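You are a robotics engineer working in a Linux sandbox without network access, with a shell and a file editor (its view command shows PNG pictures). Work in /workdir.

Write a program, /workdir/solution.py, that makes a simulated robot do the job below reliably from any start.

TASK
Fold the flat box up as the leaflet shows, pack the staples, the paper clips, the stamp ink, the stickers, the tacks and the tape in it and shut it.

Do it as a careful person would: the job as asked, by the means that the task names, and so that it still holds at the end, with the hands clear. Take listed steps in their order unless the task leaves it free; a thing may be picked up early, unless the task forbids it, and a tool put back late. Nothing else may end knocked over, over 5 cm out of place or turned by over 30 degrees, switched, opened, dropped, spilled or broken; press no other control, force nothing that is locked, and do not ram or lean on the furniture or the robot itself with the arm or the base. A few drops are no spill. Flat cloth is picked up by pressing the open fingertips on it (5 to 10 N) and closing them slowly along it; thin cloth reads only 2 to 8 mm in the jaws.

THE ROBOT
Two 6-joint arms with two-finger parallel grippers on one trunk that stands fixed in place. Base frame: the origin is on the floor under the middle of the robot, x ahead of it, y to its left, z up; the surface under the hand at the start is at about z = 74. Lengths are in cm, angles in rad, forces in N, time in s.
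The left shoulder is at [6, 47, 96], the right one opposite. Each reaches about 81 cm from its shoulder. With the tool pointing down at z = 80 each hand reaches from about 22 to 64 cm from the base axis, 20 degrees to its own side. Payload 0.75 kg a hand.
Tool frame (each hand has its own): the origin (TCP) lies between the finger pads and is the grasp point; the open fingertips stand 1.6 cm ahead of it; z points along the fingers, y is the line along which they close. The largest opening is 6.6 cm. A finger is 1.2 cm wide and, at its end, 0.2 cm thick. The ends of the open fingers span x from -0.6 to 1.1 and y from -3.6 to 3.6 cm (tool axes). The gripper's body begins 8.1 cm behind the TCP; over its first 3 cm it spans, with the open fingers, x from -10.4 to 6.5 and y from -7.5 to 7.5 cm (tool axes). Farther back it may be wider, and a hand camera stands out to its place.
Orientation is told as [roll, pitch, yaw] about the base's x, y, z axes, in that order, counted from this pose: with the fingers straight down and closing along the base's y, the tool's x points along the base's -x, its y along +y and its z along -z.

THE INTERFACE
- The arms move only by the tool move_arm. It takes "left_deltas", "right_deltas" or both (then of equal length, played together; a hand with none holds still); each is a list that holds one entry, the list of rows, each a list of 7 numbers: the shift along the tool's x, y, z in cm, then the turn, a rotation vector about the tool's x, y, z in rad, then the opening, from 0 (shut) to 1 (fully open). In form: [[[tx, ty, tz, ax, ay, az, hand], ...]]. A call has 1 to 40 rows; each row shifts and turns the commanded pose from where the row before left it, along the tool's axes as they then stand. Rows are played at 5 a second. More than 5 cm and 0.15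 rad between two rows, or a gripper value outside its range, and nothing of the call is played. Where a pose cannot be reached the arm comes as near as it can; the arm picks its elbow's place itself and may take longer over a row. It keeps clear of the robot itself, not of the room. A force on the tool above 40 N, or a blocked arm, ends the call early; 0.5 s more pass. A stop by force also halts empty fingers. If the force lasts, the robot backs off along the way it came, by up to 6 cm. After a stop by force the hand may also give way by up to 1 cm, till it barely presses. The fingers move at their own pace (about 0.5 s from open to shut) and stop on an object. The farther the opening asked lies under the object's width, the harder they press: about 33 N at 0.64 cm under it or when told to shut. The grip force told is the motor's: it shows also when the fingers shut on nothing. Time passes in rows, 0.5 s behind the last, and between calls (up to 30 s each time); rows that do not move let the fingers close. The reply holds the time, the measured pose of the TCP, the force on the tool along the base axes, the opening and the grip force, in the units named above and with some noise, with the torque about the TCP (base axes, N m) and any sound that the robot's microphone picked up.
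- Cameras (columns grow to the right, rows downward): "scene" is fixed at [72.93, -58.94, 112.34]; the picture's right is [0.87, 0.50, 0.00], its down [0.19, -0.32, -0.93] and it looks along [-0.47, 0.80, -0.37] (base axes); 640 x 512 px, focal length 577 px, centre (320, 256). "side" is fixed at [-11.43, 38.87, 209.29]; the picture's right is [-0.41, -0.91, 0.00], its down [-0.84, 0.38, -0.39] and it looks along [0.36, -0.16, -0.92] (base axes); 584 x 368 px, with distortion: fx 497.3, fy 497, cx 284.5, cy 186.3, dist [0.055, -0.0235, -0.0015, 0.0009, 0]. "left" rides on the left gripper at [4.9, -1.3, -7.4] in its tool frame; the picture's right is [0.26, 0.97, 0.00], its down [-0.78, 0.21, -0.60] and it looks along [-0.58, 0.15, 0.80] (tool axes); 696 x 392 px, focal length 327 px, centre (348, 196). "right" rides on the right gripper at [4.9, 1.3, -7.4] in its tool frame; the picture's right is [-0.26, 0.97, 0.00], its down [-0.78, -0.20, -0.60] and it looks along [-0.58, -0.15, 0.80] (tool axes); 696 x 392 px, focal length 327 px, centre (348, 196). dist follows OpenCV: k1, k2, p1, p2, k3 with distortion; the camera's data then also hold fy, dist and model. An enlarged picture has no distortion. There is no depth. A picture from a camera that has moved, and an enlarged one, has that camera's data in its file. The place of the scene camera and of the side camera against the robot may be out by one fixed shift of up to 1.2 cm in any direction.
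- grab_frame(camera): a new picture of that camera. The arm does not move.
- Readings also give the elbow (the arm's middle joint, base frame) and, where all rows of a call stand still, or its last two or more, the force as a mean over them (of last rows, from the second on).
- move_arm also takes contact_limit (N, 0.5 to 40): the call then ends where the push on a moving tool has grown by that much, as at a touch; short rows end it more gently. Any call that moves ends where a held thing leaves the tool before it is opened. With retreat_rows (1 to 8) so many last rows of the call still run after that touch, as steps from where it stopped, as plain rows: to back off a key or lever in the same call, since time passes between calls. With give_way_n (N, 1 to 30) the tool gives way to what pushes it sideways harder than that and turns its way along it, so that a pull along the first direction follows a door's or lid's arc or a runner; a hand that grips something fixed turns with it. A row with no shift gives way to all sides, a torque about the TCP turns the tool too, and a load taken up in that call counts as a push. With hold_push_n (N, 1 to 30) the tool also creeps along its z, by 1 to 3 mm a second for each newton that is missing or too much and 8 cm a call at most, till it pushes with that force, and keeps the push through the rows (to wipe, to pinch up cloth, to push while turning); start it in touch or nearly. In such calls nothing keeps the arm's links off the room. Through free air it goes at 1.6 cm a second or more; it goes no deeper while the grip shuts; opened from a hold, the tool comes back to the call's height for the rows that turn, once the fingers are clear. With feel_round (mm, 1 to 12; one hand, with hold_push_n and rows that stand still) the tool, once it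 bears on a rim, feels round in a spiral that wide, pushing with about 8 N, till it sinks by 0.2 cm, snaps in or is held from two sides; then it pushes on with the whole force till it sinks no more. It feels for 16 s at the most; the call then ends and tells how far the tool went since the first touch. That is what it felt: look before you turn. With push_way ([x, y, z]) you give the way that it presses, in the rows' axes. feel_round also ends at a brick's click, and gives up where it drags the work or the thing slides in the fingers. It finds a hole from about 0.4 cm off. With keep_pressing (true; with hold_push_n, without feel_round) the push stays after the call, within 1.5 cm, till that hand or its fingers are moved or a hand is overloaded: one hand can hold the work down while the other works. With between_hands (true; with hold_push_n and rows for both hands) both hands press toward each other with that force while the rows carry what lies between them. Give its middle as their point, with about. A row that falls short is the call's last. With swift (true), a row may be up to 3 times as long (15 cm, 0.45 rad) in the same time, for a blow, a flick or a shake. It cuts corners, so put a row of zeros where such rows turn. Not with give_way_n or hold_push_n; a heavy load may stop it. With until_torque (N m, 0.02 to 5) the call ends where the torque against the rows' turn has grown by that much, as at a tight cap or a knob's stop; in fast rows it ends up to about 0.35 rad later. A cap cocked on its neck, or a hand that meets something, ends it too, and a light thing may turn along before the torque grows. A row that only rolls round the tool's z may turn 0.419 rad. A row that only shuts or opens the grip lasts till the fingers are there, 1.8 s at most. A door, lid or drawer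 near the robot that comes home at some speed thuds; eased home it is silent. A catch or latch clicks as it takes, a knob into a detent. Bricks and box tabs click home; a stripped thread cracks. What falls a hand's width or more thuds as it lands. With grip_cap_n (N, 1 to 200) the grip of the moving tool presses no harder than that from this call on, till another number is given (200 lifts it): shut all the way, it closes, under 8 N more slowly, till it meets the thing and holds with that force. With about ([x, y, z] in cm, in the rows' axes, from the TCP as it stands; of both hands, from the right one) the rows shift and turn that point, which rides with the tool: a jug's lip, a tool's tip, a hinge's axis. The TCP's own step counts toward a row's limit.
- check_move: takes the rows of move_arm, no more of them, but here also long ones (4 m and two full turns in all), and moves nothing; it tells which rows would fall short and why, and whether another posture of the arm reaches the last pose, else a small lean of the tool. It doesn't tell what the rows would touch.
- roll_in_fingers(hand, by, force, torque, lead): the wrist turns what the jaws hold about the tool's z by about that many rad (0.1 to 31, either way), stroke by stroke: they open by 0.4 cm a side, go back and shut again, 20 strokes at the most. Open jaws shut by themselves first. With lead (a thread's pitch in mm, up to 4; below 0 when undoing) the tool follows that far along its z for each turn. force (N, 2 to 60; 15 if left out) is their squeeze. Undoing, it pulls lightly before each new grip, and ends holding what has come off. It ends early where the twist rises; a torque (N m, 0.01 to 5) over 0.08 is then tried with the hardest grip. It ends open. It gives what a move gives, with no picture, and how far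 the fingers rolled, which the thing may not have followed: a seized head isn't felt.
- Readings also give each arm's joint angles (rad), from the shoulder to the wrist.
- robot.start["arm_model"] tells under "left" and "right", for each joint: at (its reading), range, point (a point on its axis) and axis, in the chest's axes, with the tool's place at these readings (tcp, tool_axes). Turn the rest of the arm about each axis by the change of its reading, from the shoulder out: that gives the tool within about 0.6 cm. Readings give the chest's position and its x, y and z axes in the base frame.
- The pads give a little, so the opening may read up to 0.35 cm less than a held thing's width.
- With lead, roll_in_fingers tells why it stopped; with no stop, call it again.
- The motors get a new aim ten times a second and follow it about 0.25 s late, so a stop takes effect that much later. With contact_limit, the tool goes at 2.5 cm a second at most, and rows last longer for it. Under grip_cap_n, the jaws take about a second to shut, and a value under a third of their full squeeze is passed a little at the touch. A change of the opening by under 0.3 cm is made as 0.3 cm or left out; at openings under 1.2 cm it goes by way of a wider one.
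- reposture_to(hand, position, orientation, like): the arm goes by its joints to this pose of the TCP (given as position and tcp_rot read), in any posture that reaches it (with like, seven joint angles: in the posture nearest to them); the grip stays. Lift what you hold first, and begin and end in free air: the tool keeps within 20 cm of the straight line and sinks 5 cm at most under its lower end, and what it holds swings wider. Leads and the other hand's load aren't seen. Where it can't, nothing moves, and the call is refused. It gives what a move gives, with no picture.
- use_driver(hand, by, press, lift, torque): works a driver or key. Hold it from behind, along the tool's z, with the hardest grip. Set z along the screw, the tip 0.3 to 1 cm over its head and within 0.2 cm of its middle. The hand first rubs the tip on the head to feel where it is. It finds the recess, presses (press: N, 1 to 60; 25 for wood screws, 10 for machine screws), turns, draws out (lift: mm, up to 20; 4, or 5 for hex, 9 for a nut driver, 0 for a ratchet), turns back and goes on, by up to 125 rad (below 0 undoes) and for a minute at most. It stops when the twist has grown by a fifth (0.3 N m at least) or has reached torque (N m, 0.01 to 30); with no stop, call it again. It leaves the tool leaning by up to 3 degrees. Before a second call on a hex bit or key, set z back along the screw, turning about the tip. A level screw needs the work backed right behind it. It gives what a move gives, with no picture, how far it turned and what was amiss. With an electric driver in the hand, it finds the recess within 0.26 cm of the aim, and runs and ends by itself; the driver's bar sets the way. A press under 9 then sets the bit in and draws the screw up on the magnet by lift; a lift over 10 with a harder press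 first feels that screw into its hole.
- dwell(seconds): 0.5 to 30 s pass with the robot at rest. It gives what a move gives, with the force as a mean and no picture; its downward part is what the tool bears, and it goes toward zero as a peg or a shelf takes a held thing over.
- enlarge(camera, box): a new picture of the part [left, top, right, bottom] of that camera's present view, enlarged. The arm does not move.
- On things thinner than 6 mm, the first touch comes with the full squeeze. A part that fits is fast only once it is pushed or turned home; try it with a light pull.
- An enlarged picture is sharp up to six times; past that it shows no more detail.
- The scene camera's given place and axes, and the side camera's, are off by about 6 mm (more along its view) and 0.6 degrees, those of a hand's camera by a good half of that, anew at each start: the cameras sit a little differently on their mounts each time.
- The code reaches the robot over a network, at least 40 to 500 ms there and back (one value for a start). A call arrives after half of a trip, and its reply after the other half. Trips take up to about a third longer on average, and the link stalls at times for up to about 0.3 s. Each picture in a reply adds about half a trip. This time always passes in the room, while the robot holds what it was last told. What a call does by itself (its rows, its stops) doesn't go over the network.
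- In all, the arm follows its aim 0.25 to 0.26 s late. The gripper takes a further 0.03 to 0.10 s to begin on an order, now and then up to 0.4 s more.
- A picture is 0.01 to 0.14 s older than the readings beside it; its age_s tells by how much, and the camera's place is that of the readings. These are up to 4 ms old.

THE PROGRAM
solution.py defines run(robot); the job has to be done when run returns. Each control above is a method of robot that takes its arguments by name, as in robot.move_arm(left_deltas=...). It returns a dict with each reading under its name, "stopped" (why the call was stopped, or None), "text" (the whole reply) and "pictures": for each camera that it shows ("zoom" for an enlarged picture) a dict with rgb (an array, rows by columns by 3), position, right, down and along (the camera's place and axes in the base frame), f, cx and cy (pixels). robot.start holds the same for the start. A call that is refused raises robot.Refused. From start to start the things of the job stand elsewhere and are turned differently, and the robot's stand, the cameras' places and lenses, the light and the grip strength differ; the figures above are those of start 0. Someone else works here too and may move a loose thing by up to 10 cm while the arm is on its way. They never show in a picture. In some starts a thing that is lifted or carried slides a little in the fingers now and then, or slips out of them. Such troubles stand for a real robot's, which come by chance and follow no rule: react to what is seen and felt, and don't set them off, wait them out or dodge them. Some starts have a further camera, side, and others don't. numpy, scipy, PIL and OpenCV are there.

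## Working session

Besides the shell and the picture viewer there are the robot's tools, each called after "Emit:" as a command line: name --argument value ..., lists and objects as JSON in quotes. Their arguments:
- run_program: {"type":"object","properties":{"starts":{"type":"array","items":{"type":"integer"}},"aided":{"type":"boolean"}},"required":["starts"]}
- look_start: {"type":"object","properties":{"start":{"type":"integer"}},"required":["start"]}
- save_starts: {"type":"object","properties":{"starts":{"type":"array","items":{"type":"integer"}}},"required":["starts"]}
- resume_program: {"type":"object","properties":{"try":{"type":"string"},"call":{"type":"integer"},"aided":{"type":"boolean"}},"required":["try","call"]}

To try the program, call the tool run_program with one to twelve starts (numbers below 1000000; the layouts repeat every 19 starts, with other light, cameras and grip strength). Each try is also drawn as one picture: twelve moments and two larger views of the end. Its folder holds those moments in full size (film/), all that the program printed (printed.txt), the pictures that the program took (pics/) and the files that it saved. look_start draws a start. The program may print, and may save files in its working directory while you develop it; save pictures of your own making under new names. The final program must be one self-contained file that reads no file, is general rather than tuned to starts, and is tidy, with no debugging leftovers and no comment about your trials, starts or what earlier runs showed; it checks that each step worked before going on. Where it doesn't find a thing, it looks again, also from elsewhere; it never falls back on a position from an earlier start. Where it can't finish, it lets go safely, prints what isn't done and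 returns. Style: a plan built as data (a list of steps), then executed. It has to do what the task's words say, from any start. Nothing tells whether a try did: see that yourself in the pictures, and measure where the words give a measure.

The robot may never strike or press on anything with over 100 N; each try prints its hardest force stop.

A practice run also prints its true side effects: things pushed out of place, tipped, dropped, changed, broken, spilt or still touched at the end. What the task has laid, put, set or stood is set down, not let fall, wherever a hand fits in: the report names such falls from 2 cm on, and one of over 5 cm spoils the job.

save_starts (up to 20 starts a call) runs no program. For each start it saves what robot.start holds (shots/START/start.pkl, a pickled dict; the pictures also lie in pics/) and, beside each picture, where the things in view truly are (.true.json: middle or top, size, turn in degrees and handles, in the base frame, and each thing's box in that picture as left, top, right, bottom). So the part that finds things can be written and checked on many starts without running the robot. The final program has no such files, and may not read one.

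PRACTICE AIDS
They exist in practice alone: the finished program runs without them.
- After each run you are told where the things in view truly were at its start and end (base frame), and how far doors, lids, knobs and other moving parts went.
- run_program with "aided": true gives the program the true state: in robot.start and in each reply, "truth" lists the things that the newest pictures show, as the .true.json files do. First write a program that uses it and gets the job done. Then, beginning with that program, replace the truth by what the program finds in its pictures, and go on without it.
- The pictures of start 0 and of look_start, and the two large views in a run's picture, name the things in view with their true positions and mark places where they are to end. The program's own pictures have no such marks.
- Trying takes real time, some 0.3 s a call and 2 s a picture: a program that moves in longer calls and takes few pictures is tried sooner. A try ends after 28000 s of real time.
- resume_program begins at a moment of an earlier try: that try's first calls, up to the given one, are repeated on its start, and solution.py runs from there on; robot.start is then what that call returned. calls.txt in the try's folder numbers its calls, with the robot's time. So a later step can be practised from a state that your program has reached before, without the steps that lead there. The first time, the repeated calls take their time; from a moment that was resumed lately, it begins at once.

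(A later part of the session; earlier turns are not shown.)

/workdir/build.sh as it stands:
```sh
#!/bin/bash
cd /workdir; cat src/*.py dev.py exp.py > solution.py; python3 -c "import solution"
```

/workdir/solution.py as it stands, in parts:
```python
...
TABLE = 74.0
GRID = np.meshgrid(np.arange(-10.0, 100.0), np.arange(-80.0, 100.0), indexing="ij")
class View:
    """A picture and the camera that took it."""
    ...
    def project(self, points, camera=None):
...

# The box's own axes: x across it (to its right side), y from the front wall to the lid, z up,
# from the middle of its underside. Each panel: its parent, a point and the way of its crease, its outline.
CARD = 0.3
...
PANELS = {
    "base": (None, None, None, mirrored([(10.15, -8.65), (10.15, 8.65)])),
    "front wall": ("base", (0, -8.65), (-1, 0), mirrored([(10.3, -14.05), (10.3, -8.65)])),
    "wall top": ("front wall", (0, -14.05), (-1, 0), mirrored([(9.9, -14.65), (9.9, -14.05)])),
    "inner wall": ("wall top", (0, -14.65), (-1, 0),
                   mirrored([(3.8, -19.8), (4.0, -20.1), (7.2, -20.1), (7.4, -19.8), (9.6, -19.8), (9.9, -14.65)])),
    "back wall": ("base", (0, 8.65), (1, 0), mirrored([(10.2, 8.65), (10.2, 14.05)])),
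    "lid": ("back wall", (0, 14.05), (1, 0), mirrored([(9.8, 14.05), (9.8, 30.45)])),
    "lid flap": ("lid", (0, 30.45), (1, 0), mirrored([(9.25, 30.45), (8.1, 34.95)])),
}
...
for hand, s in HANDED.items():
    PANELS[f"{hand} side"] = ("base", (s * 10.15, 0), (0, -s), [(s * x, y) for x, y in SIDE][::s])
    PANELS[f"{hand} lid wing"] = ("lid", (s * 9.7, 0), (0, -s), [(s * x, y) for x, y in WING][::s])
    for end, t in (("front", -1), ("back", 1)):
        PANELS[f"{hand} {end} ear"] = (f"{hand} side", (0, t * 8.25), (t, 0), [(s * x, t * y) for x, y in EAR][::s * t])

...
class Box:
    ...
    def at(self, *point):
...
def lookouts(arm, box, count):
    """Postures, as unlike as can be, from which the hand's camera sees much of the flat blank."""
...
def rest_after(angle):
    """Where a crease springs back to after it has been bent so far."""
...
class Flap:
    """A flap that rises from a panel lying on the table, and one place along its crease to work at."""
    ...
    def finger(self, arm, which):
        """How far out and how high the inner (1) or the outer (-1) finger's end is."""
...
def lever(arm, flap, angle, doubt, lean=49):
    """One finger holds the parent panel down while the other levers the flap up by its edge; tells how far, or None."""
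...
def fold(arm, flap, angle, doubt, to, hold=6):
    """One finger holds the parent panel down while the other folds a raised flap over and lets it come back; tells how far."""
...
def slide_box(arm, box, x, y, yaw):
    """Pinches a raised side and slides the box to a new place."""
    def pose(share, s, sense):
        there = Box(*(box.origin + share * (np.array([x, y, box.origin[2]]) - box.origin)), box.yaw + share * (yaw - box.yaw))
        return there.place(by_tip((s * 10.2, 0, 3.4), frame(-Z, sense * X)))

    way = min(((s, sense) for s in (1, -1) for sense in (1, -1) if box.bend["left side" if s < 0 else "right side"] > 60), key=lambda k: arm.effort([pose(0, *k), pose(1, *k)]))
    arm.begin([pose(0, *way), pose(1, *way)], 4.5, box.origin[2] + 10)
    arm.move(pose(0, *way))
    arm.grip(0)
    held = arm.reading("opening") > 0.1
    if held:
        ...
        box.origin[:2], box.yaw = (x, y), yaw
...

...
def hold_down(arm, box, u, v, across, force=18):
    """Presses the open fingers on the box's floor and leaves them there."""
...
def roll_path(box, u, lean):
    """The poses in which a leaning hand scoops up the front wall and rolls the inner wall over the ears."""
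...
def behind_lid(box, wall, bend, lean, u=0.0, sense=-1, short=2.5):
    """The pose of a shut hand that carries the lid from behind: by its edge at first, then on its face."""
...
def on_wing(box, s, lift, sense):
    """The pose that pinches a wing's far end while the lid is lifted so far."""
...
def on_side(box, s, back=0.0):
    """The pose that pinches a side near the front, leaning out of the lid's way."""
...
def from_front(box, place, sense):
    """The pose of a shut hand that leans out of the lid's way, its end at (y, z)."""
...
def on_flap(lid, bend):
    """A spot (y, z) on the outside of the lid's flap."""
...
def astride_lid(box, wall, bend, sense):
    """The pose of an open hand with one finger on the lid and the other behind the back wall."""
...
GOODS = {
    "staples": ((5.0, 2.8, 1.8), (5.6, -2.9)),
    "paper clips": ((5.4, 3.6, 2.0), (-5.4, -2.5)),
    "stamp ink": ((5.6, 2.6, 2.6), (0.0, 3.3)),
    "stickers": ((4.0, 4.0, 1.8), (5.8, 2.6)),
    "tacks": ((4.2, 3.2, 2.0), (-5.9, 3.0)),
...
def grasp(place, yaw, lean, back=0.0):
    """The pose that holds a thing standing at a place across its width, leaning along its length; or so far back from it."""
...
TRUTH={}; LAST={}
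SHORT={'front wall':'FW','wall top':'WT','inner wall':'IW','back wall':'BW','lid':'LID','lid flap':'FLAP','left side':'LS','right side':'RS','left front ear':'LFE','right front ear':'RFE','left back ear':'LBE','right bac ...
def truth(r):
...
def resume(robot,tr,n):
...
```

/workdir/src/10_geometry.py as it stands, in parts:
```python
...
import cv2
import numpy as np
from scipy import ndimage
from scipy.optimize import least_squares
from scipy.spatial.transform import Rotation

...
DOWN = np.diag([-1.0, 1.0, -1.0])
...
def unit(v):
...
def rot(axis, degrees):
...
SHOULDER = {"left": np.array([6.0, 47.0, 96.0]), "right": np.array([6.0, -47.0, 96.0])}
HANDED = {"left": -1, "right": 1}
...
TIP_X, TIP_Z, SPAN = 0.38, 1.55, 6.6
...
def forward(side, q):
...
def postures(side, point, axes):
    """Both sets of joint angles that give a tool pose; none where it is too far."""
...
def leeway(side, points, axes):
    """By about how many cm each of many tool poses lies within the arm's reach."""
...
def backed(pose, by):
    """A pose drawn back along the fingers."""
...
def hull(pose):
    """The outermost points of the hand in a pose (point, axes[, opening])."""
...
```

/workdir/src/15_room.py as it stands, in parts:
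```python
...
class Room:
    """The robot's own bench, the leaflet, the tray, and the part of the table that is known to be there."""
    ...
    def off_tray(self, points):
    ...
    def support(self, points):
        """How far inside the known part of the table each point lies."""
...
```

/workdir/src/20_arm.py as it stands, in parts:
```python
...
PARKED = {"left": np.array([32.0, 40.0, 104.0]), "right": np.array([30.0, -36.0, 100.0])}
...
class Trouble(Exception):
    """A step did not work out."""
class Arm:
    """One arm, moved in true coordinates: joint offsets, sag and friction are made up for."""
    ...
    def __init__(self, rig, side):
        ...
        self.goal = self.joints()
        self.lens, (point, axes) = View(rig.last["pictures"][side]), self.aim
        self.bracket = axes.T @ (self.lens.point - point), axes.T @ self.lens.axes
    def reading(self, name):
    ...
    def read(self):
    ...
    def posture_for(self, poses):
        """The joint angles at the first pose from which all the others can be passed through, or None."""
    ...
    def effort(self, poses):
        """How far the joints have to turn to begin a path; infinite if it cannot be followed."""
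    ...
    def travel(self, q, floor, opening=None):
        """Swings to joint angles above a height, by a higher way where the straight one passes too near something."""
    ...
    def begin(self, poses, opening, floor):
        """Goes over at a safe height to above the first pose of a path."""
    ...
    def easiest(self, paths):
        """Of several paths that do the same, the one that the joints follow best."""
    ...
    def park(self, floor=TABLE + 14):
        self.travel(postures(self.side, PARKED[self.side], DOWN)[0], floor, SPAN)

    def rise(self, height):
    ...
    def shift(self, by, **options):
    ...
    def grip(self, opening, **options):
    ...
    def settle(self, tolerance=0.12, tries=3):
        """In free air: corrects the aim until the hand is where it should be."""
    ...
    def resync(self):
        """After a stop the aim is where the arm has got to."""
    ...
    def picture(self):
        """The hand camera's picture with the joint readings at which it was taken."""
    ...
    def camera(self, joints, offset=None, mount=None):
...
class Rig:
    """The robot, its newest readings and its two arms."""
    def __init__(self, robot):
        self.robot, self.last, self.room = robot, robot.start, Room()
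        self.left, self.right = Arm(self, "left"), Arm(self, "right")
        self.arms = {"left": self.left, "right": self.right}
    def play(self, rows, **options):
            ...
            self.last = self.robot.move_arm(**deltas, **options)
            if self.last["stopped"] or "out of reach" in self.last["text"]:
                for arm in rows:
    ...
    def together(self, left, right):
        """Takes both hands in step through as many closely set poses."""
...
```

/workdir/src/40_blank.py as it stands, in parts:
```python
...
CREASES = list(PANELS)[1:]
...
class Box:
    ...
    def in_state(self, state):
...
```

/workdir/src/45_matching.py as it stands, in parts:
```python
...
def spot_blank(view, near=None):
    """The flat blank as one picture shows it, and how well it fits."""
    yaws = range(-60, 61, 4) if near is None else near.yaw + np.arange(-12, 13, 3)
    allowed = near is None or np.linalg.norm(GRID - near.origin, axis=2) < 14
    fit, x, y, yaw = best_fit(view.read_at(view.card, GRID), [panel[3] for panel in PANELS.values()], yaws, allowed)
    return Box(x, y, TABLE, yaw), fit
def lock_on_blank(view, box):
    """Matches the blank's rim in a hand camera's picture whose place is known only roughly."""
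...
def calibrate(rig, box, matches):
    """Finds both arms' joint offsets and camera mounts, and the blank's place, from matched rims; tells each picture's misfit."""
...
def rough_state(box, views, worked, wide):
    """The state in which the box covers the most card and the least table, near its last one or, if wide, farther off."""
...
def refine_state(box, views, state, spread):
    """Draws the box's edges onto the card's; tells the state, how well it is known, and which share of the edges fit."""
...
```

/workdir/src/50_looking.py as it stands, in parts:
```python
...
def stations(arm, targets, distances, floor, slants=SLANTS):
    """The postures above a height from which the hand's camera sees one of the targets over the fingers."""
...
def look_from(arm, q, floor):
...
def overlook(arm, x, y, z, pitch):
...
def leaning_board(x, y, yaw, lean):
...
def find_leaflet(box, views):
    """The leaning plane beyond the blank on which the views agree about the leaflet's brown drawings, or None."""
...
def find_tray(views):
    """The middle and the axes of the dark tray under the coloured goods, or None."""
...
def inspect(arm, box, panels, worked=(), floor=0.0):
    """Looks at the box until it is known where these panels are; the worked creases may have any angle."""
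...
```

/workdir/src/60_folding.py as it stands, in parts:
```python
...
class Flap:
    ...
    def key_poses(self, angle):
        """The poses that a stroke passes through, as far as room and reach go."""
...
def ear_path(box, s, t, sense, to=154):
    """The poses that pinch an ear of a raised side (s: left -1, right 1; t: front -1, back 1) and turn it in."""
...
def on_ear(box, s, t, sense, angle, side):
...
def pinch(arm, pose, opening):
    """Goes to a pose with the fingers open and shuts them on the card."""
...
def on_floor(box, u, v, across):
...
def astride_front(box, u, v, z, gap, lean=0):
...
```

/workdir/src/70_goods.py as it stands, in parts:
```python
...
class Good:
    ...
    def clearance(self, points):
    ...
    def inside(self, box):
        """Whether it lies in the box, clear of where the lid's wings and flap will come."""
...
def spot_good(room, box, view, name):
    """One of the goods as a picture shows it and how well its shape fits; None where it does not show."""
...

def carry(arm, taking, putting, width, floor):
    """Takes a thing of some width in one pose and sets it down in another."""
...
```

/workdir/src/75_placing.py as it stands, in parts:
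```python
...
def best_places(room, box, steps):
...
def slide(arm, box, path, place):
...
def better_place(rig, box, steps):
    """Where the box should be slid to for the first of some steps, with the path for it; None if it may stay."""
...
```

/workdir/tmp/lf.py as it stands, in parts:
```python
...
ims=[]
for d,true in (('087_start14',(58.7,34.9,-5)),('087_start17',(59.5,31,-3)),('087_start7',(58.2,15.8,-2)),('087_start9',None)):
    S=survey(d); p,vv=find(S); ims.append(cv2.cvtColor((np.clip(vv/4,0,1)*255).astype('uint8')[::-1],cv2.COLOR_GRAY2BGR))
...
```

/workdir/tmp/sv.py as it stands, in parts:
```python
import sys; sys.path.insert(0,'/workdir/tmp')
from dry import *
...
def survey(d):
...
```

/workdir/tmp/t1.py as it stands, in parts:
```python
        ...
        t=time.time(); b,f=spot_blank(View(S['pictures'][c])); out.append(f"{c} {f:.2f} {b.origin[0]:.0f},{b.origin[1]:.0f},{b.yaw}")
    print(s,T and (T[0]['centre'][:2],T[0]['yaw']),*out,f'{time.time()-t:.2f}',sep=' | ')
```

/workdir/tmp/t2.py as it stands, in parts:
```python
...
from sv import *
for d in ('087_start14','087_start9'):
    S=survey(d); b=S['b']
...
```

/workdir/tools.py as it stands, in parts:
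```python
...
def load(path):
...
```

```bash
cd /workdir; python3 - <<'P'
s=open('src/20_arm.py').read()
s=s.replace('''        self.robot, self.last, self.room = robot, robot.start, Room()
''','''        self.robot, self.last, self.room, self.clicks = robot, robot.start, Room(), 0
''')
s=s.replace('''            if self.last["stopped"] or "out''','''            self.clicks += sum(line.count("click") for line in self.last["text"].splitlines() if line.startswith("heard"))
            if self.last["stopped"] or "out''')
open('src/20_arm.py','w').write(s)
s=open('src/70_goods.py').read()
a=s.index('def carry(')
s=s[:a]+'''def takings(rig, arm, good, others, leans, turns=(0, 180)):
    """The ways in which an arm can take a thing, the best first: (worth, pose, turn, lean, width)."""
    found = []
    for turn, lean in product(range(0, 360, 45) if good.name == "tape" else turns, leans):
        width = good.size[1 if turn % 180 == 0 else 0]
        for spare in (2.4, 1.4):
            pose = grasp(good.place, good.yaw + turn, lean, min(width + spare, SPAN))
            hand = hull(pose)
            free = min([other.clearance(hand).min() for other in others] + [rig.room.clearance(hand, False).min(), 1])
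            reach = leeway(arm.side, *pose[:2])
            if free > -0.3 and reach > 0 and arm.posture_for([backed(pose, 6), pose]) is not None:
                found.append((min(reach, 3) + 4 * free + spare - abs(lean) / 12 - width + good.size[1] - arm.effort([pose]) / 2, pose, turn, lean, width))
    return sorted(found, key=lambda item: -item[0])


def free_slot(box, good, others):
    """The place in the box nearest to a thing's own at which it and the fingers are clear of what is in there."""
    wanted, half = np.array(GOODS[good.name][2]), good.size[:2] / 2
    around = np.array(list(product((-1, -0.5, 0, 0.5, 1), repeat=2)))
    outline = np.r_[np.c_[around * (half + 0.1), np.ones(25)], [(0, k * (half[1] + 0.9), 1) for k in (1, -1)]]
    slots = [slot for slot in wanted + np.array(list(product(np.arange(-12, 12.1, 0.5), np.arange(-7, 7.1, 0.5))))
             if np.all(np.abs(slot - [0, 0.2]) + half < [8.4, 5.2])]
    slots.sort(key=lambda slot: np.linalg.norm(slot - wanted))
    return box.at(*next((slot for slot in slots if all(other.clearance(box.at(outline + [*slot, 0])).min() > 0 for other in others)), wanted), CARD)


def packing(rig, box, good, others):
    """The poses in which the left hand takes a thing and sets it in the box, and its width; None if it is out of reach."""
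    slot = free_slot(box, good, others)
    square = good.size[0] == good.size[1]
    for worth, pose, _, lean, width in takings(rig, rig.left, good, others, (0, 10, -10, 20, -20), range(0, 360, 90 if square else 180)):
        putting = rig.left.easiest([[grasp(slot, box.yaw + turn, lean, width)] for turn in (0, 180)])
        if rig.left.posture_for([backed(putting[0], 9), *putting]) is not None:
            return pose, putting[0], width
    return None


def handing(rig, box, good, others):
    """The poses in which the right hand brings a thing within the left one's reach, and its width."""
    room = rig.room
    spots = np.array([(x, y, TABLE) for x in np.arange(20, 50, 1.5) for y in np.arange(-16, 26, 1.5)])
    off = room.off_tray(spots)
    spots[off < 0, 2] += TRAY_FLOOR
    edges = box.edges()[0]
    free = np.minimum.reduce([np.abs(off) - 3.6, room.support(spots) - 1, np.linalg.norm(spots[:, None, :2] - edges[:, :2], axis=2).min(1) - 7,
                              np.abs((spots - box.origin) @ box.axes)[:, :2].max(1) - 15, *[other.clearance(spots) - 4 for other in others]])
    spots, free = spots[free > 0], free[free > 0]

    def margin(side, yaw, lean):
        pose = grasp(np.zeros(3), yaw, lean, SPAN)
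        return np.minimum(leeway(side, spots + pose[0], pose[1]), room.clearance(spots[:, None] + hull(pose), False).min(1))

    found = []
    for worth, pose, turn, lean, width in takings(rig, rig.right, good, others, (0, 15, -15, 30, -30, 45, -45), (0, 90, 180, 270)):
        for yaw in range(0, 360, 45):
            left = np.max([margin("left", yaw - turn + k, tilt) - abs(tilt) / 15 for k in (0, 180) for tilt in (0, 20, -20)], 0)
            least = np.minimum(left, margin("right", yaw, lean))
            score = worth + 2 * np.minimum(least, 3) + np.minimum(free, 1.5) - 20 * (least < 0.3)
            if len(spots):
                found.append((score.max(), pose, grasp(spots[score.argmax()], yaw, lean, width), width))
    for _, pose, putting, width in sorted(found, key=lambda item: -item[0]):
        if rig.right.posture_for([backed(putting, 6), putting]) is not None:
            return pose, putting, width
    raise Trouble("neither hand can bring the thing to the box")


def take(arm, pose, width):
    arm.move(pose, step=1.5)
    arm.grip(0, grip_cap_n=20)
    if abs(arm.reading("opening") + 0.1 - width) > 0.45:
        arm.grip(pose[2])
        raise Trouble("the thing is not between the fingers as it was seen")
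    arm.rise(pose[0][2] + 3)


def put(arm, pose, width, floor):
    arm.begin([pose], None, floor)
    arm.move((pose[0] + Z, pose[1]))
    if arm.reading("opening") < width - 0.8:
        raise Trouble("the thing has slipped out of the fingers")
    arm.settle()
    arm.move(pose[:2], step=0.4)
    arm.grip(width + 0.9)
    arm.move(backed(pose[:2], 4))


'''
open('src/70_goods.py','w').write(s)
P
cat > src/80_steps.py <<'P'
# ---------------------------------------------------------------- the steps

class Job:
    """The robot and all that is known of the things."""

    def __init__(self, robot):
        self.rig = Rig(robot)
        self.left, self.right, self.room = self.rig.left, self.rig.right, self.rig.room
        self.box, self.views, self.goods = None, [], {}

    @property
    def above(self):
        return self.box.above if self.box else TABLE + 14

    def let_go(self):
        """Opens the fingers and draws both hands out of the work; a thing that is still held is set down first."""
        for arm in (self.right, self.left):
            arm.push = Arm.push
            try:
                point, axes = forward(arm.side, arm.goal)
                if arm.squeeze == 20 and arm.opening == 0 and arm.reading("opening") > 1.5:
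                    arm.move((np.r_[point[:2], TABLE + 2], axes), contact_limit=8)
                if point[2] < self.above + 6:
                    arm.grip(max(arm.opening, min(arm.reading("opening") + 2, SPAN)), grip_cap_n=200)
                    arm.move(backed(forward(arm.side, arm.goal), 6))
                arm.park(self.above)
            except Trouble:
                arm.resync()


class Step:
    """Something to get done: what the hands need room for, how it is looked at, when it is done, and one try at it."""

    tries, tried = 4, 0

    def needs(self, box):
        return []

    def look(self, job):
        pass


class FindBlank(Step):
    name, tries = "find the flat box", 3

    def done(self, job):
        return job.box is not None

    def attempt(self, job):
        job.views = [overlook(arm, *OVERLOOKS[arm.side][self.tried]) for arm in (job.left, job.right)]
        scene = View(job.rig.robot.grab_frame(camera="scene")["pictures"]["scene"])
        box, fit = max(map(spot_blank, [*job.views, scene]), key=lambda found: found[1])
        if fit < 0.3:
            raise Trouble("the flat box is not in view")
        job.room.leaflet = leaning_board(box.edges()[0][:, 0].max() - 1, box.origin[1] + 6, 0, 25)
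        job.right.park()
        matches = []
        for arm in (job.left, job.right):
            for q in lookouts(arm, box, 6):
                view = look_from(arm, q, box.above)
                rim = lock_on_blank(view, spot_blank(view, box)[0])
                job.views.append(view)
                if len(rim[0]) > 25:
                    matches.append((view, rim))
                    misfits = calibrate(job.rig, box, matches)
            arm.park()
        if len(matches) > 7 and misfits.max() > 1.5:
            del matches[int(misfits.argmax())]
            misfits = calibrate(job.rig, box, matches)
        log('misfits',misfits,[len(m[1][0]) for m in matches])
        if len(matches) < 7 or misfits.max() > 2.0:
            raise Trouble("the pictures of the flat box do not agree")
        job.box = box


class FindSurroundings(Step):
    name, tries = "find the leaflet and the tray", 3

    def done(self, job):
        return job.room.table is not None

    def attempt(self, job):
        box, room = job.box, job.room
        foot = room.leaflet[0] + [0, (0, -12, 12)[self.tried], 0]
        places = stations(job.left, [foot + [6, 0, 9]], (34, 42), box.above, list(product(range(-60, 61, 15), (-25, -10), (0,))))
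        places.sort(key=lambda q: forward("left", q)[0][1])
        job.views += [look_from(job.left, places[int(share * len(places))], box.above) for share in (0.05, 0.5, 0.95) if places]
        job.left.park()
        job.views.append(overlook(job.right, *OVERLOOKS["right"][1 + self.tried]))
        job.right.park()
        for view in job.views:
            view.point, view.axes = view.arm.camera(view.joints)
        room.tray, leaflet = find_tray(job.views), find_leaflet(box, job.views)
        if room.tray is None or (leaflet is None and self.tried < self.tries - 1):
            raise Trouble("the tray or the leaflet is not in view")
        room.leaflet = leaflet or room.leaflet
        corners = [room.tray[0] + room.tray[1][:, :2] @ (TRAY_HALF * signs) for signs in product((1, -1), repeat=2)]
        corners += [leaflet[0] + k * 20 * leaflet[1][:, 1] + 12 * X for k in (1, -1) if leaflet]
        room.table, job.views = ConvexHull(np.r_[corners, box.edges()[0]][:, :2]).equations, []


class Raise(Step):
    """Creases a flap and leaves it standing."""

    tries, press = 9, 16
    FLAPS = {  # A place on the crease, the way out, the width; the angle that is enough, and how far it is bent for that.
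        "left side": ((-10.15, 0), (-1, 0), 5.35, 78, 150),
        "right side": ((10.15, 0), (1, 0), 5.35, 78, 150),
        "inner wall": ((0, -14.65), (0, -1), 5.15, 10, 40),
        "left lid wing": ((-9.7, 23), (-1, 0), 4.55, 87, 164),
        "right lid wing": ((9.7, 23), (1, 0), 4.55, 87, 164),
        "lid flap": ((0, 30.45), (0, 1), 4.5, 50, 106),
    }

    def __init__(self, flap):
        self.name, self.flap = f"raise the {flap}", flap
        *self.shape, self.enough, self.to = self.FLAPS[flap]

    def angle(self, box):
        return box.bend[self.flap] if box.bend[self.flap] > 12 else 0

    def needs(self, box):
        return [("left", [Flap(box, *self.shape, sense).key_poses(self.angle(box)) for sense in (1, -1)])]

    def look(self, job):
        inspect(job.left, job.box, [self.flap], [self.flap])

    def done(self, job):
        return job.box.bend[self.flap] >= self.enough

    def attempt(self, job):
        box, arm, angle = job.box, job.left, self.angle(job.box)
        flap = min((Flap(box, *self.shape, sense) for sense in (1, -1)), key=lambda flap: arm.effort(flap.key_poses(angle)))
        flap.press, hinge = self.press, flap.hinge.copy()
        flap.name,flap.hinge0=self.flap,hinge.copy() #dev
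        arm.begin(flap.key_poses(angle), SPAN, box.above)
        reached = lever(arm, flap, angle, 0.4) if angle < 30 else fold(arm, flap, angle, 0.4, self.to)
        self.press, box.origin = flap.press, box.at(flap.hinge - hinge)
        box.bend[self.flap] = max(rest_after(reached or 0), angle)


class MakeWay(Raise):
    """Raises a flap before its turn if the box cannot otherwise be slid to where a later step needs it."""

    def __init__(self, flap, later):
        super().__init__(flap)
        self.later, self.wanted = later, None

    def look(self, job):
        if self.wanted is None:
            self.wanted = best_places(job.room, job.box, [self.later])[1].max(initial=-1) < 0.8
        if self.wanted:
            super().look(job)

    def needs(self, box):
        return super().needs(box) if self.wanted else []

    def done(self, job):
        return not self.wanted or super().done(job)


class TurnEar(Step):
    def __init__(self, hand, end):
        self.ear, self.side, self.signs = f"{hand} {end} ear", f"{hand} side", (HANDED[hand], -1 if end == "front" else 1)
        self.name = f"turn in the {self.ear}"

    def needs(self, box):
        upright = box.in_state(box.state)
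        upright.bend[self.side] = max(upright.bend[self.side], 78)
        return [("left", [ear_path(upright, *self.signs, sense)[::4] for sense in (1, -1)])]

    def look(self, job):
        inspect(job.left, job.box, [self.ear], [self.ear, self.side])

    def done(self, job):
        return job.box.bend[self.ear] > 70

    def attempt(self, job):
        box, arm = job.box, job.left
        sense = min((1, -1), key=lambda k: arm.effort(ear_path(box, *self.signs, k)[::4]))
        path = ear_path(box, *self.signs, sense)
        arm.begin(path, 4.5, box.above)
        pinch(arm, path[0], 4.5)
        arm.move(*path[1:], turn=0.147)
        arm.hold(3)
        arm.move(*[on_ear(box, *self.signs, sense, a, 80) for a in np.linspace(154, 90, 7)[1:]], on_ear(box, *self.signs, sense, 90, 92), turn=0.147)
        arm.grip(3.0)
        box.bend[self.ear] = 86


class RollFrontWall(Step):
    """The left hand holds the box down while the right one rolls the front wall over the ears; then the left one presses it shut."""

    name = "roll the front wall over the ears"

    def needs(self, box):
        return [("left", [[on_floor(box, 0, 3.5, -X)]]), ("right", [roll_path(box)[1::3]]), ("left", [[astride_front(box, 7, -8, 2, SPAN)]])]

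    def look(self, job):
        inspect(job.left, job.box, ["front wall", "inner wall"], ["front wall", "inner wall"], TABLE + 15 * (self.tried > 0))

    def done(self, job):
        bend = job.box.bend
        return bend["front wall"] > 78 and bend["wall top"] + bend["inner wall"] > 140

    def attempt(self, job):
        box, left, right = job.box, job.left, job.right
        *path, bearing, lifted, away = roll_path(box)
        left.begin([on_floor(box, 0, 3.5, -X)], SPAN, box.above)
        hold_down(left, on_floor(box, 0, 3.5, -X), 18)
        left.push = Arm.push
        right.begin(path, 0, box.above)
        right.move(path[0])
        right.settle()
        right.move(*path[1:], step=1.5)
        right.push = (-Z * 5, 0.0)
        right.move(bearing, step=1.0)
        say('rolled',right,box) #dev
        box.bend.update({"front wall": 90, "wall top": 85, "inner wall": 90})
        down = [astride_front(box, 7, -7.7, z, SPAN) for z in (6.5, 2.2)]
        left.begin(down, SPAN, box.above - 1)
        left.move(*down)
        left.move(astride_front(box, 7, -8.1, 2, 3.0), step=0.5)
        right.push = Arm.push
        right.move(lifted, away)
        left.move(astride_front(box, 7, -8.35, 2, 1.4), step=0.4)
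        left.grip(0)
        left.hold(3)
        say('pinched',left,box) #dev
        right.park(box.above)
        left.grip(4)


class ClickTabs(Step):
    name = "click the inner wall's tabs home"
    PLACES = ((0, 12), (5.6, 14), (-5.6, 14), (0, 18))

    def needs(self, box):
        return [("left", [[astride_front(box, u, -8.35, 0.8, 3, lean) for u, lean in self.PLACES[:3]]])]

    def look(self, job):
        if self.tried and not self.done(job):
            inspect(job.left, job.box, ["front wall"], ["front wall"])

    def done(self, job):
        return job.rig.clicks >= 2

    def attempt(self, job):
        box, arm, (u, lean) = job.box, job.left, self.PLACES[self.tried]
        upright = astride_front(box, u, -8.35, 0.8, 0)
        arm.begin([upright], 3.5, box.above)
        arm.move(astride_front(box, u, -8.35, 0.8, 3.5))
        arm.settle()
        pinch(arm, upright, 3.5)
        arm.move(astride_front(box, u, -8.35, 0.8, 0, lean), turn=0.05)
        arm.move(upright, turn=0.08)
        arm.grip(3.5)


class Pack(Step):
    """Sets one of the goods in the box; what the left hand cannot reach, the right one first brings nearer."""

    tries = 7

    def __init__(self, good):
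        self.name, self.good = f"pack the {good}", good

    def needs(self, box):
        slot = box.at(*GOODS[self.good][2], CARD)
        return [("left", [[backed(pose, 9), pose] for pose in (grasp(slot, box.yaw + turn, 0, 5) for turn in (0, 180))])]

    def others(self, job):
        return [good for good in job.goods.values() if good.name != self.good]

    def spot(self, job, view):
        """Notes the goods that a picture shows well; tells whether this step's own is among them."""
        seen = {name: spot_good(job.room, job.box, view, name) for name in GOODS}
        job.goods.update({name: found[0] for name, found in seen.items() if found and found[1] > 0.72})
        log('[',seen[self.good] and f'{seen[self.good][1]:.2f}',']',end=' ')
        return seen[self.good] is not None and seen[self.good][1] > 0.72

    def look_at(self, job, place, turn):
        arm = job.left if np.linalg.norm((place - SHOULDER["left"])[:2]) < 59 else job.right
        (job.right if arm is job.left else job.left).park(job.above)
        places = stations(arm, [place], (22, 27) if turn == 0 else (30, 36), job.above)

        def cost(q):
            away, eye = np.abs(q - arm.goal).max(), arm.camera(q - arm.offset)[0]
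            return 0.3 * away + 2 * (turn > 0 and away < 0.4) - 3 * unit(eye - place)[2]

        return bool(places) and self.spot(job, look_from(arm, min(places, key=cost), job.above))

    def look(self, job):
        if not self.tried:
            inspect(job.left, job.box, ["base"])
        last = job.goods[self.good].place if self.good in job.goods else job.room.tray[0]
        tray, box = job.room.tray[0], job.box.origin
        around = [last, last, box, (box + tray) / 2, tray, box + 14 * X, box - 14 * X, tray + 14 * X, tray - 14 * X, tray - 14 * Y, box + 20 * Y]
        for turn, place in enumerate(around):
            if self.look_at(job, place, turn):
                found = job.goods[self.good].place
                if np.linalg.norm(found - place) < 6 or self.look_at(job, found, 0):
                    return
        job.goods.pop(self.good, None)
        raise Trouble(f"the {self.good} cannot be found")

    def done(self, job):
        return job.goods[self.good].inside(job.box)

    def attempt(self, job):
        good, others = job.goods[self.good], self.others(job)
        direct = packing(job.rig, job.box, good, others)
        arm, other = (job.left, job.right) if direct else (job.right, job.left)
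        taking, putting, width = direct or handing(job.rig, job.box, good, others)
        other.park(job.above)
        arm.begin([backed(taking, 6), taking], SPAN, job.above)
        arm.move((*backed(taking, 5)[:2], SPAN))
        arm.settle()
        if not self.spot(job, arm.picture()) or np.linalg.norm(job.goods[self.good].place - good.place) > 1.0:
            return
        arm.move(backed((taking[0] + job.goods[self.good].place - good.place, *taking[1:]), 3))
        take(arm, (taking[0] + job.goods[self.good].place - good.place, *taking[1:]), width)
        job.goods[self.good].place = good.place + (putting[0] - taking[0]) * [1, 1, 0]
        put(arm, putting, width, job.above if direct else TABLE + 8)


class StandLid(Step):
    """The right hand holds the box while the left one lifts the lid by a wing and then carries it over from behind."""

    name, tries = "stand the back wall up with the lid", 3
    SCOOP = ((8, 0, 40), (18, 2, 40), (30, 4, 35), (46, 8, 25), (62, 12, 15), (78, 16, 10), (88, 22, 10), (90, 34, 10))

    @staticmethod
    def holds(box):
        return [[backed(pose, 7), pose] for pose in (on_side(box, -1, -3, 45, sense) for sense in (1, -1))]

    @staticmethod
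    def lifts(box):
        return [[on_wing(box, 1, lift, sense) for lift in range(0, 71, 10)] for sense in (1, -1)]

    def scoops(self, box):
        paths = [[behind_lid(box, *state, sense) for state in self.SCOOP] for sense in (1, -1)]
        return [[(path[0][0] + box.axes @ [0, 3.5, 0.3], *path[0][1:]), *path] for path in paths]

    def needs(self, box):
        return [("right", self.holds(box)), ("left", [path[::2] for path in self.lifts(box)]), ("left", [path[::2] for path in self.scoops(box)])]

    def look(self, job):
        inspect(job.left, job.box, ["lid", "left side"], ["back wall", "lid"])

    def done(self, job):
        return job.box.bend["back wall"] > 35

    def attempt(self, job):
        box, left, right = job.box, job.left, job.right
        hold = right.easiest(self.holds(box))
        right.begin(hold, 3.5, TABLE + 14)
        right.move((*hold[0][:2], 3.5))
        pinch(right, hold[1], 3.5)
        if box.bend["back wall"] < 15:
            lift = left.easiest(self.lifts(box))
            left.begin([backed(lift[0], 5), *lift], 3.5, TABLE + 12)
            left.move((*backed(lift[0], 5)[:2], 3.5))
            pinch(left, lift[0], 3.5)
            left.move(*lift)
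            left.hold(4)
            left.move(*lift[-2:2:-1])
            left.grip(3.5)
            left.move(backed(lift[3][:2], 6))
            say('lifted',left,box) #dev
        scoop = left.easiest(self.scoops(box))
        left.begin(scoop, 0, TABLE + 19)
        left.move(*scoop)
        left.hold(4)
        left.move(*scoop[-2:3:-1])
        left.shift(box.axes @ [0, 4, 4])
        box.bend.update({"back wall": 53, "lid": 14})
        right.grip(3.5)
        right.move(hold[0][:2])
        right.park(TABLE + 14)


class ShutLid(Step):
    """The left hand brings the lid down while the right one tucks its flap in behind the front wall."""

    name = "shut the lid"
    OVER = ((40, 12), (45, 20), (55, 35), (70, 42), (85, 50), (90, 58), (90, 68))

    def overs(self, box):
        paths = [[astride_lid(box, *state, sense) for state in self.OVER] for sense in (1, -1)]
        return [[(path[0][0] + box.axes @ [0, 9, 0], *path[0][1:]), *path] for path in paths]

    @staticmethod
    def tucks(box):
        return [[from_front(box, place, sense) for place in ((-11, 5), (-9.1, 3.5), (-12.5, 10), (-6.9, 6.4))] for sense in (1, -1)]

    def needs(self, box):
        return [("left", [path[::2] for path in self.overs(box)]), ("right", self.tucks(box))]

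    def look(self, job):
        inspect(job.left, job.box, ["lid", "front wall"], ["back wall", "lid"])

    def done(self, job):
        return job.box.bend["back wall"] > 80 and job.box.bend["lid"] > 84

    def attempt(self, job):
        box, left, right = job.box, job.left, job.right
        tucks, overs = self.tucks(box), self.overs(box)
        tuck, over = right.easiest(tucks), left.easiest(overs)
        front, back = 1 if tuck is tucks[0] else -1, 1 if over is overs[0] else -1
        right.begin(tuck, 0, TABLE + 10)
        right.move(tuck[0])
        right.settle()
        right.move(tuck[1])
        left.begin(over, SPAN, box.above)
        left.move(over[0])
        left.settle()
        left.move(*over[1:])
        right.move(*[from_front(box, place, front) for place in ((-12, 5.5), (-12.5, 10), on_flap(68, 35))])
        right.settle()
        say('ready',right,box) #dev
        right.move(*[from_front(box, on_flap(68, bend), front) for bend in (60, 75, 90, 102, 113)], step=0.5)
        say('in',right,box) #dev
        angles = np.linspace(68, 81, 13)[1:]
        job.rig.together([astride_lid(box, 90, angle + 1, back) for angle in angles],
                         [from_front(box, np.clip(on_flap(angle, 113), [-9, 6.4], [-6.9, 99]), front) for angle in angles])
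        say('down',right,box) #dev
        right.move(from_front(box, (-12, 9), front))
        left.move(astride_lid(box, 90, 93, back), step=0.4)
        left.hold(3)
        say('home',left,box) #dev
        left.move(astride_lid(box, 90, 50, back))
        box.bend.update({"back wall": 90, "lid": 90, "lid flap": 87})
        left.rise(TABLE + 15)
        right.park(TABLE + 12)
        left.hold(5)


P
cat > src/90_run.py <<'P'
# ---------------------------------------------------------------- the plan

def make_plan():
    left_side = Raise("left side")
    return [
        FindBlank(),
        FindSurroundings(),
        Raise("right side"),
        MakeWay("right lid wing", left_side),
        left_side,
        TurnEar("left", "front"),
        TurnEar("left", "back"),
        TurnEar("right", "back"),
        TurnEar("right", "front"),
        Raise("inner wall"),
        RollFrontWall(),
        ClickTabs(),
        Raise("left lid wing"),
        Raise("right lid wing"),
        Raise("lid flap"),
        *[Pack(good) for good in GOODS],
        Raise("left lid wing"),
        Raise("right lid wing"),
        StandLid(),
        ShutLid(),
    ]


def carry_out(job, steps):
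    """Tries the first of the steps until it is seen to be done; tells what stands in its way, or None."""
    step, slides, trouble = steps[0], 0, "it did not come about"
    while True:
        try:
            step.look(job)
            report(job,step) #dev
            if step.done(job):
                return None
            if step.tried >= step.tries:
                return trouble
            move = slides < 3 and step.needs(job.box) and better_place(job.rig, job.box, steps)
            if move:
                slides += 1
                job.right.park(job.above)
                slide(job.left, job.box, *move)
                continue
            step.attempt(job)
        except (Trouble, job.rig.robot.Refused) as error:
            trouble = str(error)
            log('\n  !! TROUBLE',trouble) #dev
            job.let_go()
            if step.tried >= step.tries:
                return trouble
        step.tried, slides = step.tried + 1, 0


def run(robot):
    job, plan = Job(robot), make_plan()
    for index, step in enumerate(plan):
        trouble = carry_out(job, plan[index:])
        if trouble:
            print(f"Could not {step.name}: {trouble}. Not done: {'; '.join(later.name for later in plan[index:])}.")
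            break
    else:
        print("The box is folded, packed and shut.")
    job.let_go()
P
sed -i 's/^from scipy import ndimage$//; s/^from scipy.spatial.transform import Rotation/from scipy.spatial import ConvexHull\n&/' src/10_geometry.py; python3 - <<'P'
s=open('/workdir/src/10_geometry.py').read().replace('import numpy as np\n\nfrom scipy.opt','import numpy as np\nfrom scipy.opt'); open('/workdir/src/10_geometry.py','w').write(s)
s=open('/workdir/src/20_arm.py').read()
s=s.replace('''        self.travel(postures(self.side, PARKED[self.side], DOWN)[0], floor, SPAN)
''','''        home = postures(self.side, PARKED[self.side], DOWN)[0]
        if np.abs(home - self.goal).max() > 0.1:
            self.travel(home, floor, SPAN)
''')
open('/workdir/src/20_arm.py','w').write(s)
s=open('/workdir/src/45_matching.py').read()
s=s.replace('''    allowed = near is None or np.linalg.norm(GRID - near.origin, axis=2) < 14
''','''    allowed = np.linalg.norm(GRID - (SHOULDER["left"] if near is None else near.origin), axis=2) < (70 if near is None else 14)
''')
open('/workdir/src/45_matching.py','w').write(s)
P
cp dev.py dev_old.py; cat > dev.py <<'P'
# ---- dev helpers
import pickle, time, copy, glob as _glob, traceback
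np.set_printoptions(precision=2,suppress=True,linewidth=220)
def log(*a,**k):
    with open('log.txt','a') as f: print(*a,file=f,**k)
TRUTH={}; LAST={}; KEEP={}
SHORT={'front wall':'FW','wall top':'WT','inner wall':'IW','back wall':'BW','lid':'LID','lid flap':'FLAP','left side':'LS','right side':'RS','left front ear':'LFE','right front ear':'RFE','left back ear':'LBE','right back ear':'RBE','left lid wing':'LW','right lid wing':'RW'}
def truth(r):
    T={t['name']:t for t in r.get('truth') or []}; TRUTH.update(T); return T
def true_state(r):
    T=truth(r); t=TRUTH.get('flat box')
    if not t: return None
    yaw=t['yaw']; ps=[(t2['pivot'],PANELS[n[9:]][1]) for n,t2 in T.items() if n[9:] in ('front wall','back wall','left side','right side')]
    if ps and abs(t['tilt'])<2 and 'flat box' in T:
        yaw+=np.clip(np.mean([(np.degrees(np.arctan2(*(np.array(P[:2])-t['centre'][:2])[::-1])-np.arctan2(p[1],p[0]))-yaw+180)%360-180 for P,p in ps]),-0.5,0.5)
    return np.array([*t['centre'][:2],74.]),yaw
def to_mine(p):
    K=KEEP['T']; return K[0]+K[1]@(np.r_[p[:2],74]-K[2])
def say(tag,arm,box=None):
    r=arm.rig.last; T=truth(r); p,R=arm.pose(); tip=p+R@[TIP_X,0,TIP_Z]
    if box is not None: tip=box.axes.T@(tip-box.origin)
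    b=T.get('flat box')
    log(f"\n   {tag} {arm.side[0]} tip={np.round(tip,1)} F={np.round(arm.reading('contact_force')).astype(int)} o={arm.reading('opening'):.2f}",
        b and f"db={np.round(box.axes.T@(to_mine(b['centre'])-box.origin),1)[:2]},{b['tilt']:.0f}",' '.join(f"{SHORT[n[9:]]}={t['now']:.0f}" for n,t in T.items() if 'now' in t and abs(t['now']-LAST.get(n,0))>2.9),end=' ')
    for n,t in T.items():
        if 'now' in t and abs(t['now']-LAST.get(n,0))>2.9: LAST[n]=t['now']
def tell(tag,arm,flap):
    E=[flap.finger(arm,w) for w in (1,-1)]; T=truth(arm.rig.last); t=T.get('flat box '+flap.name); b=T.get('flat box'); h=''
    if b: h=f" h={(to_mine(b['centre'])+flap.box.axes@flap.hinge0-flap.box.at(flap.hinge))@flap.box.axes@flap.out:.1f}"
    return f"| {tag} o={arm.reading('opening'):.1f} F={arm.reading('contact_force')[2]:.0f} a={t and round(t['now'])}{h}"+(' STOP' if arm.adrift else '')
def report(job,step):
    D=job.rig.robot; box=job.box; s=f"\n#{D.n} t={job.rig.last['t']:.0f} {step.name} /{step.tried}"
    ts=true_state(job.rig.last)
    if box:
        s+=f" box={box.origin[0]:.1f},{box.origin[1]:.1f},{box.yaw:.0f}"
        if ts:
            if 'T' not in KEEP: KEEP['T']=(box.origin.copy(),rot(Z,box.yaw-ts[1]),ts[0],box.yaw-ts[1]); s+=f' gauge {box.origin-ts[0]} {box.yaw-ts[1]:.1f}'
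            e=box.origin-to_mine(ts[0]); s+=f" err={e[0]:.1f},{e[1]:.1f},{box.yaw-ts[1]-KEEP['T'][3]:.1f}"
        own=[getattr(step,k,None) for k in ('flap','ear')]+(['front wall','inner wall'] if 'front wall' in step.name else ['back wall','lid'] if isinstance(step,(StandLid,ShutLid)) else [])
        now=truth(job.rig.last)
        for n,a in box.bend.items():
            t=now.get('flat box '+n)
            if n in own or (t and abs(t['now']-a)>9 and n not in ('wall top','inner wall')): s+=f" {SHORT[n]}={a:.0f}"+(f"({t['now']:.0f})" if t else '')
        if isinstance(step,Pack) and step.good in job.goods:
            g=job.goods[step.good]; t=now.get(step.good); s+=f" good={np.round(g.place,1)} {g.yaw%180:.0f} {g.size if tuple(g.size)!=GOODS[g.name][0] else ''}"
            if t: s+=f" e={np.round(g.place-to_mine(t['centre']),1)[:2]} {(g.yaw-t['yaw']+90)%180-90:.0f}"
        if isinstance(step,FindSurroundings) and job.room.tray:
            f,A=job.room.leaflet; s+=f" leaflet {np.round(f[:2],1)} yaw {np.degrees(np.arctan2(-A[0,1],A[1,1])):.1f} lean {np.degrees(np.arcsin(-A[2,0])):.0f}"
            for n in ('flat box leaflet','grey goods tray'):
                if n in TRUTH: s+=f" true {np.round(to_mine(TRUTH[n]['centre'])[:2]-(9.65*rot(Z,TRUTH[n]['yaw']+90)[:2,0] if 'leaf' in n else 0),1)} {TRUTH[n]['yaw']}"
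    log(s,end=' ')
class Dev:
    """Counts calls."""
    def __init__(s,robot,n=0): s.__dict__.update(r=robot,n=n,states={})
    def __getattr__(s,k):
        f=getattr(s.r,k)
        if k in ('start','Refused'): return f
        def g(**a):
            s.n+=1
            r=f(**a); truth(r)
            for l in r.get('text','').split('\n'):
                if any(w in l.lower() for w in ('heard','out of reach','stopped')): log(f'<<#{s.n} {l[:150]}>>',end=' ')
            return r
        return g
def snapshot(job,plan,index):
    rig=job.rig; D,last,lens=rig.robot,rig.last,[a.lens for a in (job.left,job.right)]
    if job.views: return
    rig.robot=rig.last=None
    for a in (job.left,job.right):
        for k in ('colour','light','warmth','card'): a.lens.__dict__.pop(k,None)
    D.states[D.n]=_dump((job,plan,index,KEEP,TRUTH)); rig.robot,rig.last=D,last
    pickle.dump(D.states,open('states.pkl','wb'))
import io
class _P(pickle.Pickler):
    def persistent_id(s,o): return o.__name__ if isinstance(o,type) and globals().get(o.__name__) is o and o.__module__==Job.__module__ else None
class _U(pickle.Unpickler):
    def persistent_load(s,n): return globals()[n]
def _dump(o): f=io.BytesIO(); _P(f).dump(o); return f.getvalue()
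def load_job(tr,n=None):
    S=pickle.load(open(_glob.glob(f'/workdir/runs/{tr}/states.pkl')[0],'rb')); n=min(S) if n is None else n
    return _U(io.BytesIO(S[n])).load()
def zoom(rig,P,half,cam='scene'):
    v=KEEP.get(cam) or View(rig.robot.grab_frame(camera=cam)['pictures'][cam]); u=v.project(np.array(P,float)); W,H=v.size
    w=half*v.focal/((np.array(P)-v.point)@v.axes[:,2]); h=w*H/W; u=np.clip(u,[w,h],[W-w,H-h])
    rig.robot.enlarge(camera=cam,box=[int(max(0,u[0]-w)),int(max(0,u[1]-h)),int(min(W,u[0]+w)),int(min(H,u[1]+h))])
def dev_run(robot,resume=None,until=None):
    if resume:
        job,old,first,K,T=load_job(*resume); KEEP.update(K); TRUTH.update(T); job.rig.robot,job.rig.last=Dev(robot,resume[1]),robot.start
        plan=make_plan()
        first=[i for i,p in enumerate(plan) if p.name==old[first].name][[i for i,p in enumerate(old) if p.name==old[first].name].index(first)]
    else: job,plan,first=Job(Dev(robot)),make_plan(),0; truth(robot.start)
    try:
        for index,step in list(enumerate(plan))[first:]:
            snapshot(job,plan,index); log(f'\n@{job.rig.robot.n}',end='')
            if until and until(step): return job
            trouble=carry_out(job,plan[index:])
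            if trouble: log('\nFAILED',step.name,trouble); break
        else: log('\nALL DONE')
        job.let_go()
    except Exception: log(traceback.format_exc())
    log('t',job.rig.last['t']); return job
P
cat > exp.py <<'P'
def run(robot):
    dev_run(robot,until=lambda s:isinstance(s,TurnEar))
P
./build.sh; python3 -m pyflakes solution.py 2>&1 | head; cat > tmp/dry.py <<'P'
import sys; sys.path.insert(0,'/workdir')
from solution import *
import solution, pickle
from solution import _U
class DryRobot:
    def __init__(s): s.start=pickle.load(open('/workdir/shots/11/start.pkl','rb'))
def dry_rig(): return Rig(DryRobot())
solution.log=print
P
cat > tmp/t3.py <<'P'
import sys; sys.path.insert(0,'/workdir/tmp')
from sv import *
rig=dry_rig()
for d in ('087_start14','087_start17','087_start7','087_start9'):
    S=survey(d); box=S['b']
    for a in rig.arms.values(): a.offset,a.mount=S['arms'][a.side]; a.bracket=S['cam'][a.side]; a.lens=[v for v in S['V'] if v.side==a.side][0]
    for v in S['V']: v.arm=rig.arms[v.side]
    t=time.time(); rig.room.tray=find_tray(S['V']); print(time.time()-t)
    t=time.time(); print(find_leaflet(box,S['V']) is not None,time.time()-t)
    t=time.time(); print(len(lookouts(rig.left,box,6)),time.time()-t)
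    for v in S['V'][2:6]:
        t=time.time(); b=box.in_state(box.state+np.r_[2,-3,4,np.zeros(14)]); m=lock_on_blank(v,spot_blank(v,b)[0]); t1=time.time()-t
        sp=np.r_[3,3,6,np.ones(14)]; sp[3+CREASES.index('right side')]=40
        r=rough_state(b,[v],['right side'],False); st,kn,fit=refine_state(b,[v],r,sp); print(len(m[0]),f'{t1:.2f}',(r-box.state)[:3],(st-box.state)[:3],st[3:].max().round(),round(fit,2),f'{time.time()-t:.2f}')
    rig.room.table=ConvexHull(np.array([(0,-60),(90,-60),(90,80),(0,80.)])).equations
    for n in GOODS:
        g=spot_good(rig.room,box,S['V'][1],n); T=S['truth'].get(n); print(n,g and (np.round(g[0].place[:2]-T['centre'][:2],1),round((g[0].yaw-T['yaw']+90)%180-90),round(g[1],2),g[0].size),end=' | ')
    print()
P
python3 tmp/t3.py
```

```text
python3.13: No module named pyflakes
tray 0.7 39.0 -10.0 42
0.13800358772277832
True 0.2810196876525879
6 0.6565845012664795
69 0.03 [0.   0.25 0.  ] [0.05 0.08 0.1 ] 0.0 0.94 0.12
70 0.03 [ 1.5  -0.25  3.5 ] [ 0.25 -0.24  0.49] 0.0 0.93 0.10
54 0.03 [ 1.   -0.25  2.5 ] [-0.   -0.    0.08] 0.0 0.92 0.11
123 0.04 [0.   0.25 0.  ] [-0.01 -0.01  0.01] 0.0 0.96 0.11
staples (array([ 0.6, -1.5]), -22, 0.73, array([5. , 1.8, 2.8])) | paper clips (array([ 0.8, -1.1]), -2, 0.94, array([5.4, 3.6, 2. ])) | stamp ink (array([ 0.7, -1. ]), -2, 0.96, array([5.6, 2.6, 2.6])) | stickers (array([ 0.8, -0.8]), 0, 0.94, array([4. , 4. , 1.8])) | tacks (array([ 0.6, -0.6]), -1, 0.92, array([4.2, 3.2, 2. ])) | tape None | 
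tray 0.73 40.0 -6.0 93
0.1321549415588379
True 0.3061211109161377
6 0.6310319900512695
97 0.03 [0.   0.25 0.  ] [ 0.    0.09 -0.14] 0.0 0.95 0.11
75 0.03 [0. 0. 0.] [ 0.01 -0.06  0.04] 1.0 0.94 0.09
36 0.03 [1.25 0.   3.  ] [0.06 0.02 0.13] 0.0 0.89 0.11
98 0.03 [0.   0.25 0.  ] [-0.02 -0.02  0.02] 0.0 0.95 0.11
staples (array([0.7, 0.4]), -5, 0.52, array([5. , 2.8, 1.8])) | paper clips (array([-0.8, -1. ]), 6, 0.87, array([3.6, 2. , 5.4])) | stamp ink (array([0.4, 0.2]), -6, 0.9, array([5.6, 2.6, 2.6])) | stickers (array([ 0.2, -1.4]), -70, 0.6, array([4. , 1.8, 4. ])) | tacks (array([0.3, 0.2]), 0, 0.95, array([4.2, 3.2, 2. ])) | tape None | 
tray 0.66 40.0 -26.0 6
0.12852835655212402
True 0.32344746589660645
6 0.43622398376464844
60 0.04 [ 0.5  -0.25  1.  ] [ 0.01 -0.06 -0.09] 0.0 0.91 0.12
55 0.03 [0. 0. 0.] [ 0.03  0.03 -0.14] 0.0 0.92 0.10
56 0.03 [0.   0.25 0.  ] [-0.02  0.12  0.02] 1.0 0.92 0.11
47 0.03 [0.5 0.  1.5] [ 0.01 -0.08  0.11] 40.0 0.89 0.11
staples None | paper clips (array([0.3, 0.1]), 0, 0.95, array([5.4, 3.6, 2. ])) | stamp ink (array([ 0.3, -0.1]), -2, 0.89, array([5.6, 2.6, 2.6])) | stickers (array([ 0.3, -0.1]), 0, 0.96, array([4. , 4. , 1.8])) | tacks (array([ 0.4, -0. ]), 0, 0.96, array([4.2, 3.2, 2. ])) | tape (array([ 0.3, -0. ]), 14, 0.96, array([4.2, 4.2, 1.8])) | 
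tray 0.74 42.0 -4.0 132
0.13927650451660156
True 0.35521459579467773
6 0.6770589351654053
72 0.03 [-0.  0.  0.] [ 0.02 -0.02 -0.  ] 0.0 0.94 0.10
43 0.03 [-0.5  0.   1.5] [-0.15  0.    0.58] 78.0 0.85 0.11
130 0.04 [ 0.75 -0.25  1.5 ] [-0.03  0.02 -0.12] 0.0 0.96 0.14
40 0.04 [1.5  0.25 4.  ] [-0.06 -0.   -0.15] 2.0 0.9 0.12
staples (array([0.7, 0.3]), 2, 0.79, array([5. , 2.8, 1.8])) | paper clips (array([0.8, 0.3]), 2, 0.93, array([5.4, 3.6, 2. ])) | stamp ink (array([ 0.8, -1. ]), 40, 0.61, array([2.6, 2.6, 5.6])) | stickers (array([1. , 0.4]), -87, 0.96, array([4. , 4. , 1.8])) | tacks None | tape (array([0.8, 0.5]), 72, 0.97, array([4.2, 4.2, 1.8])) | 
```

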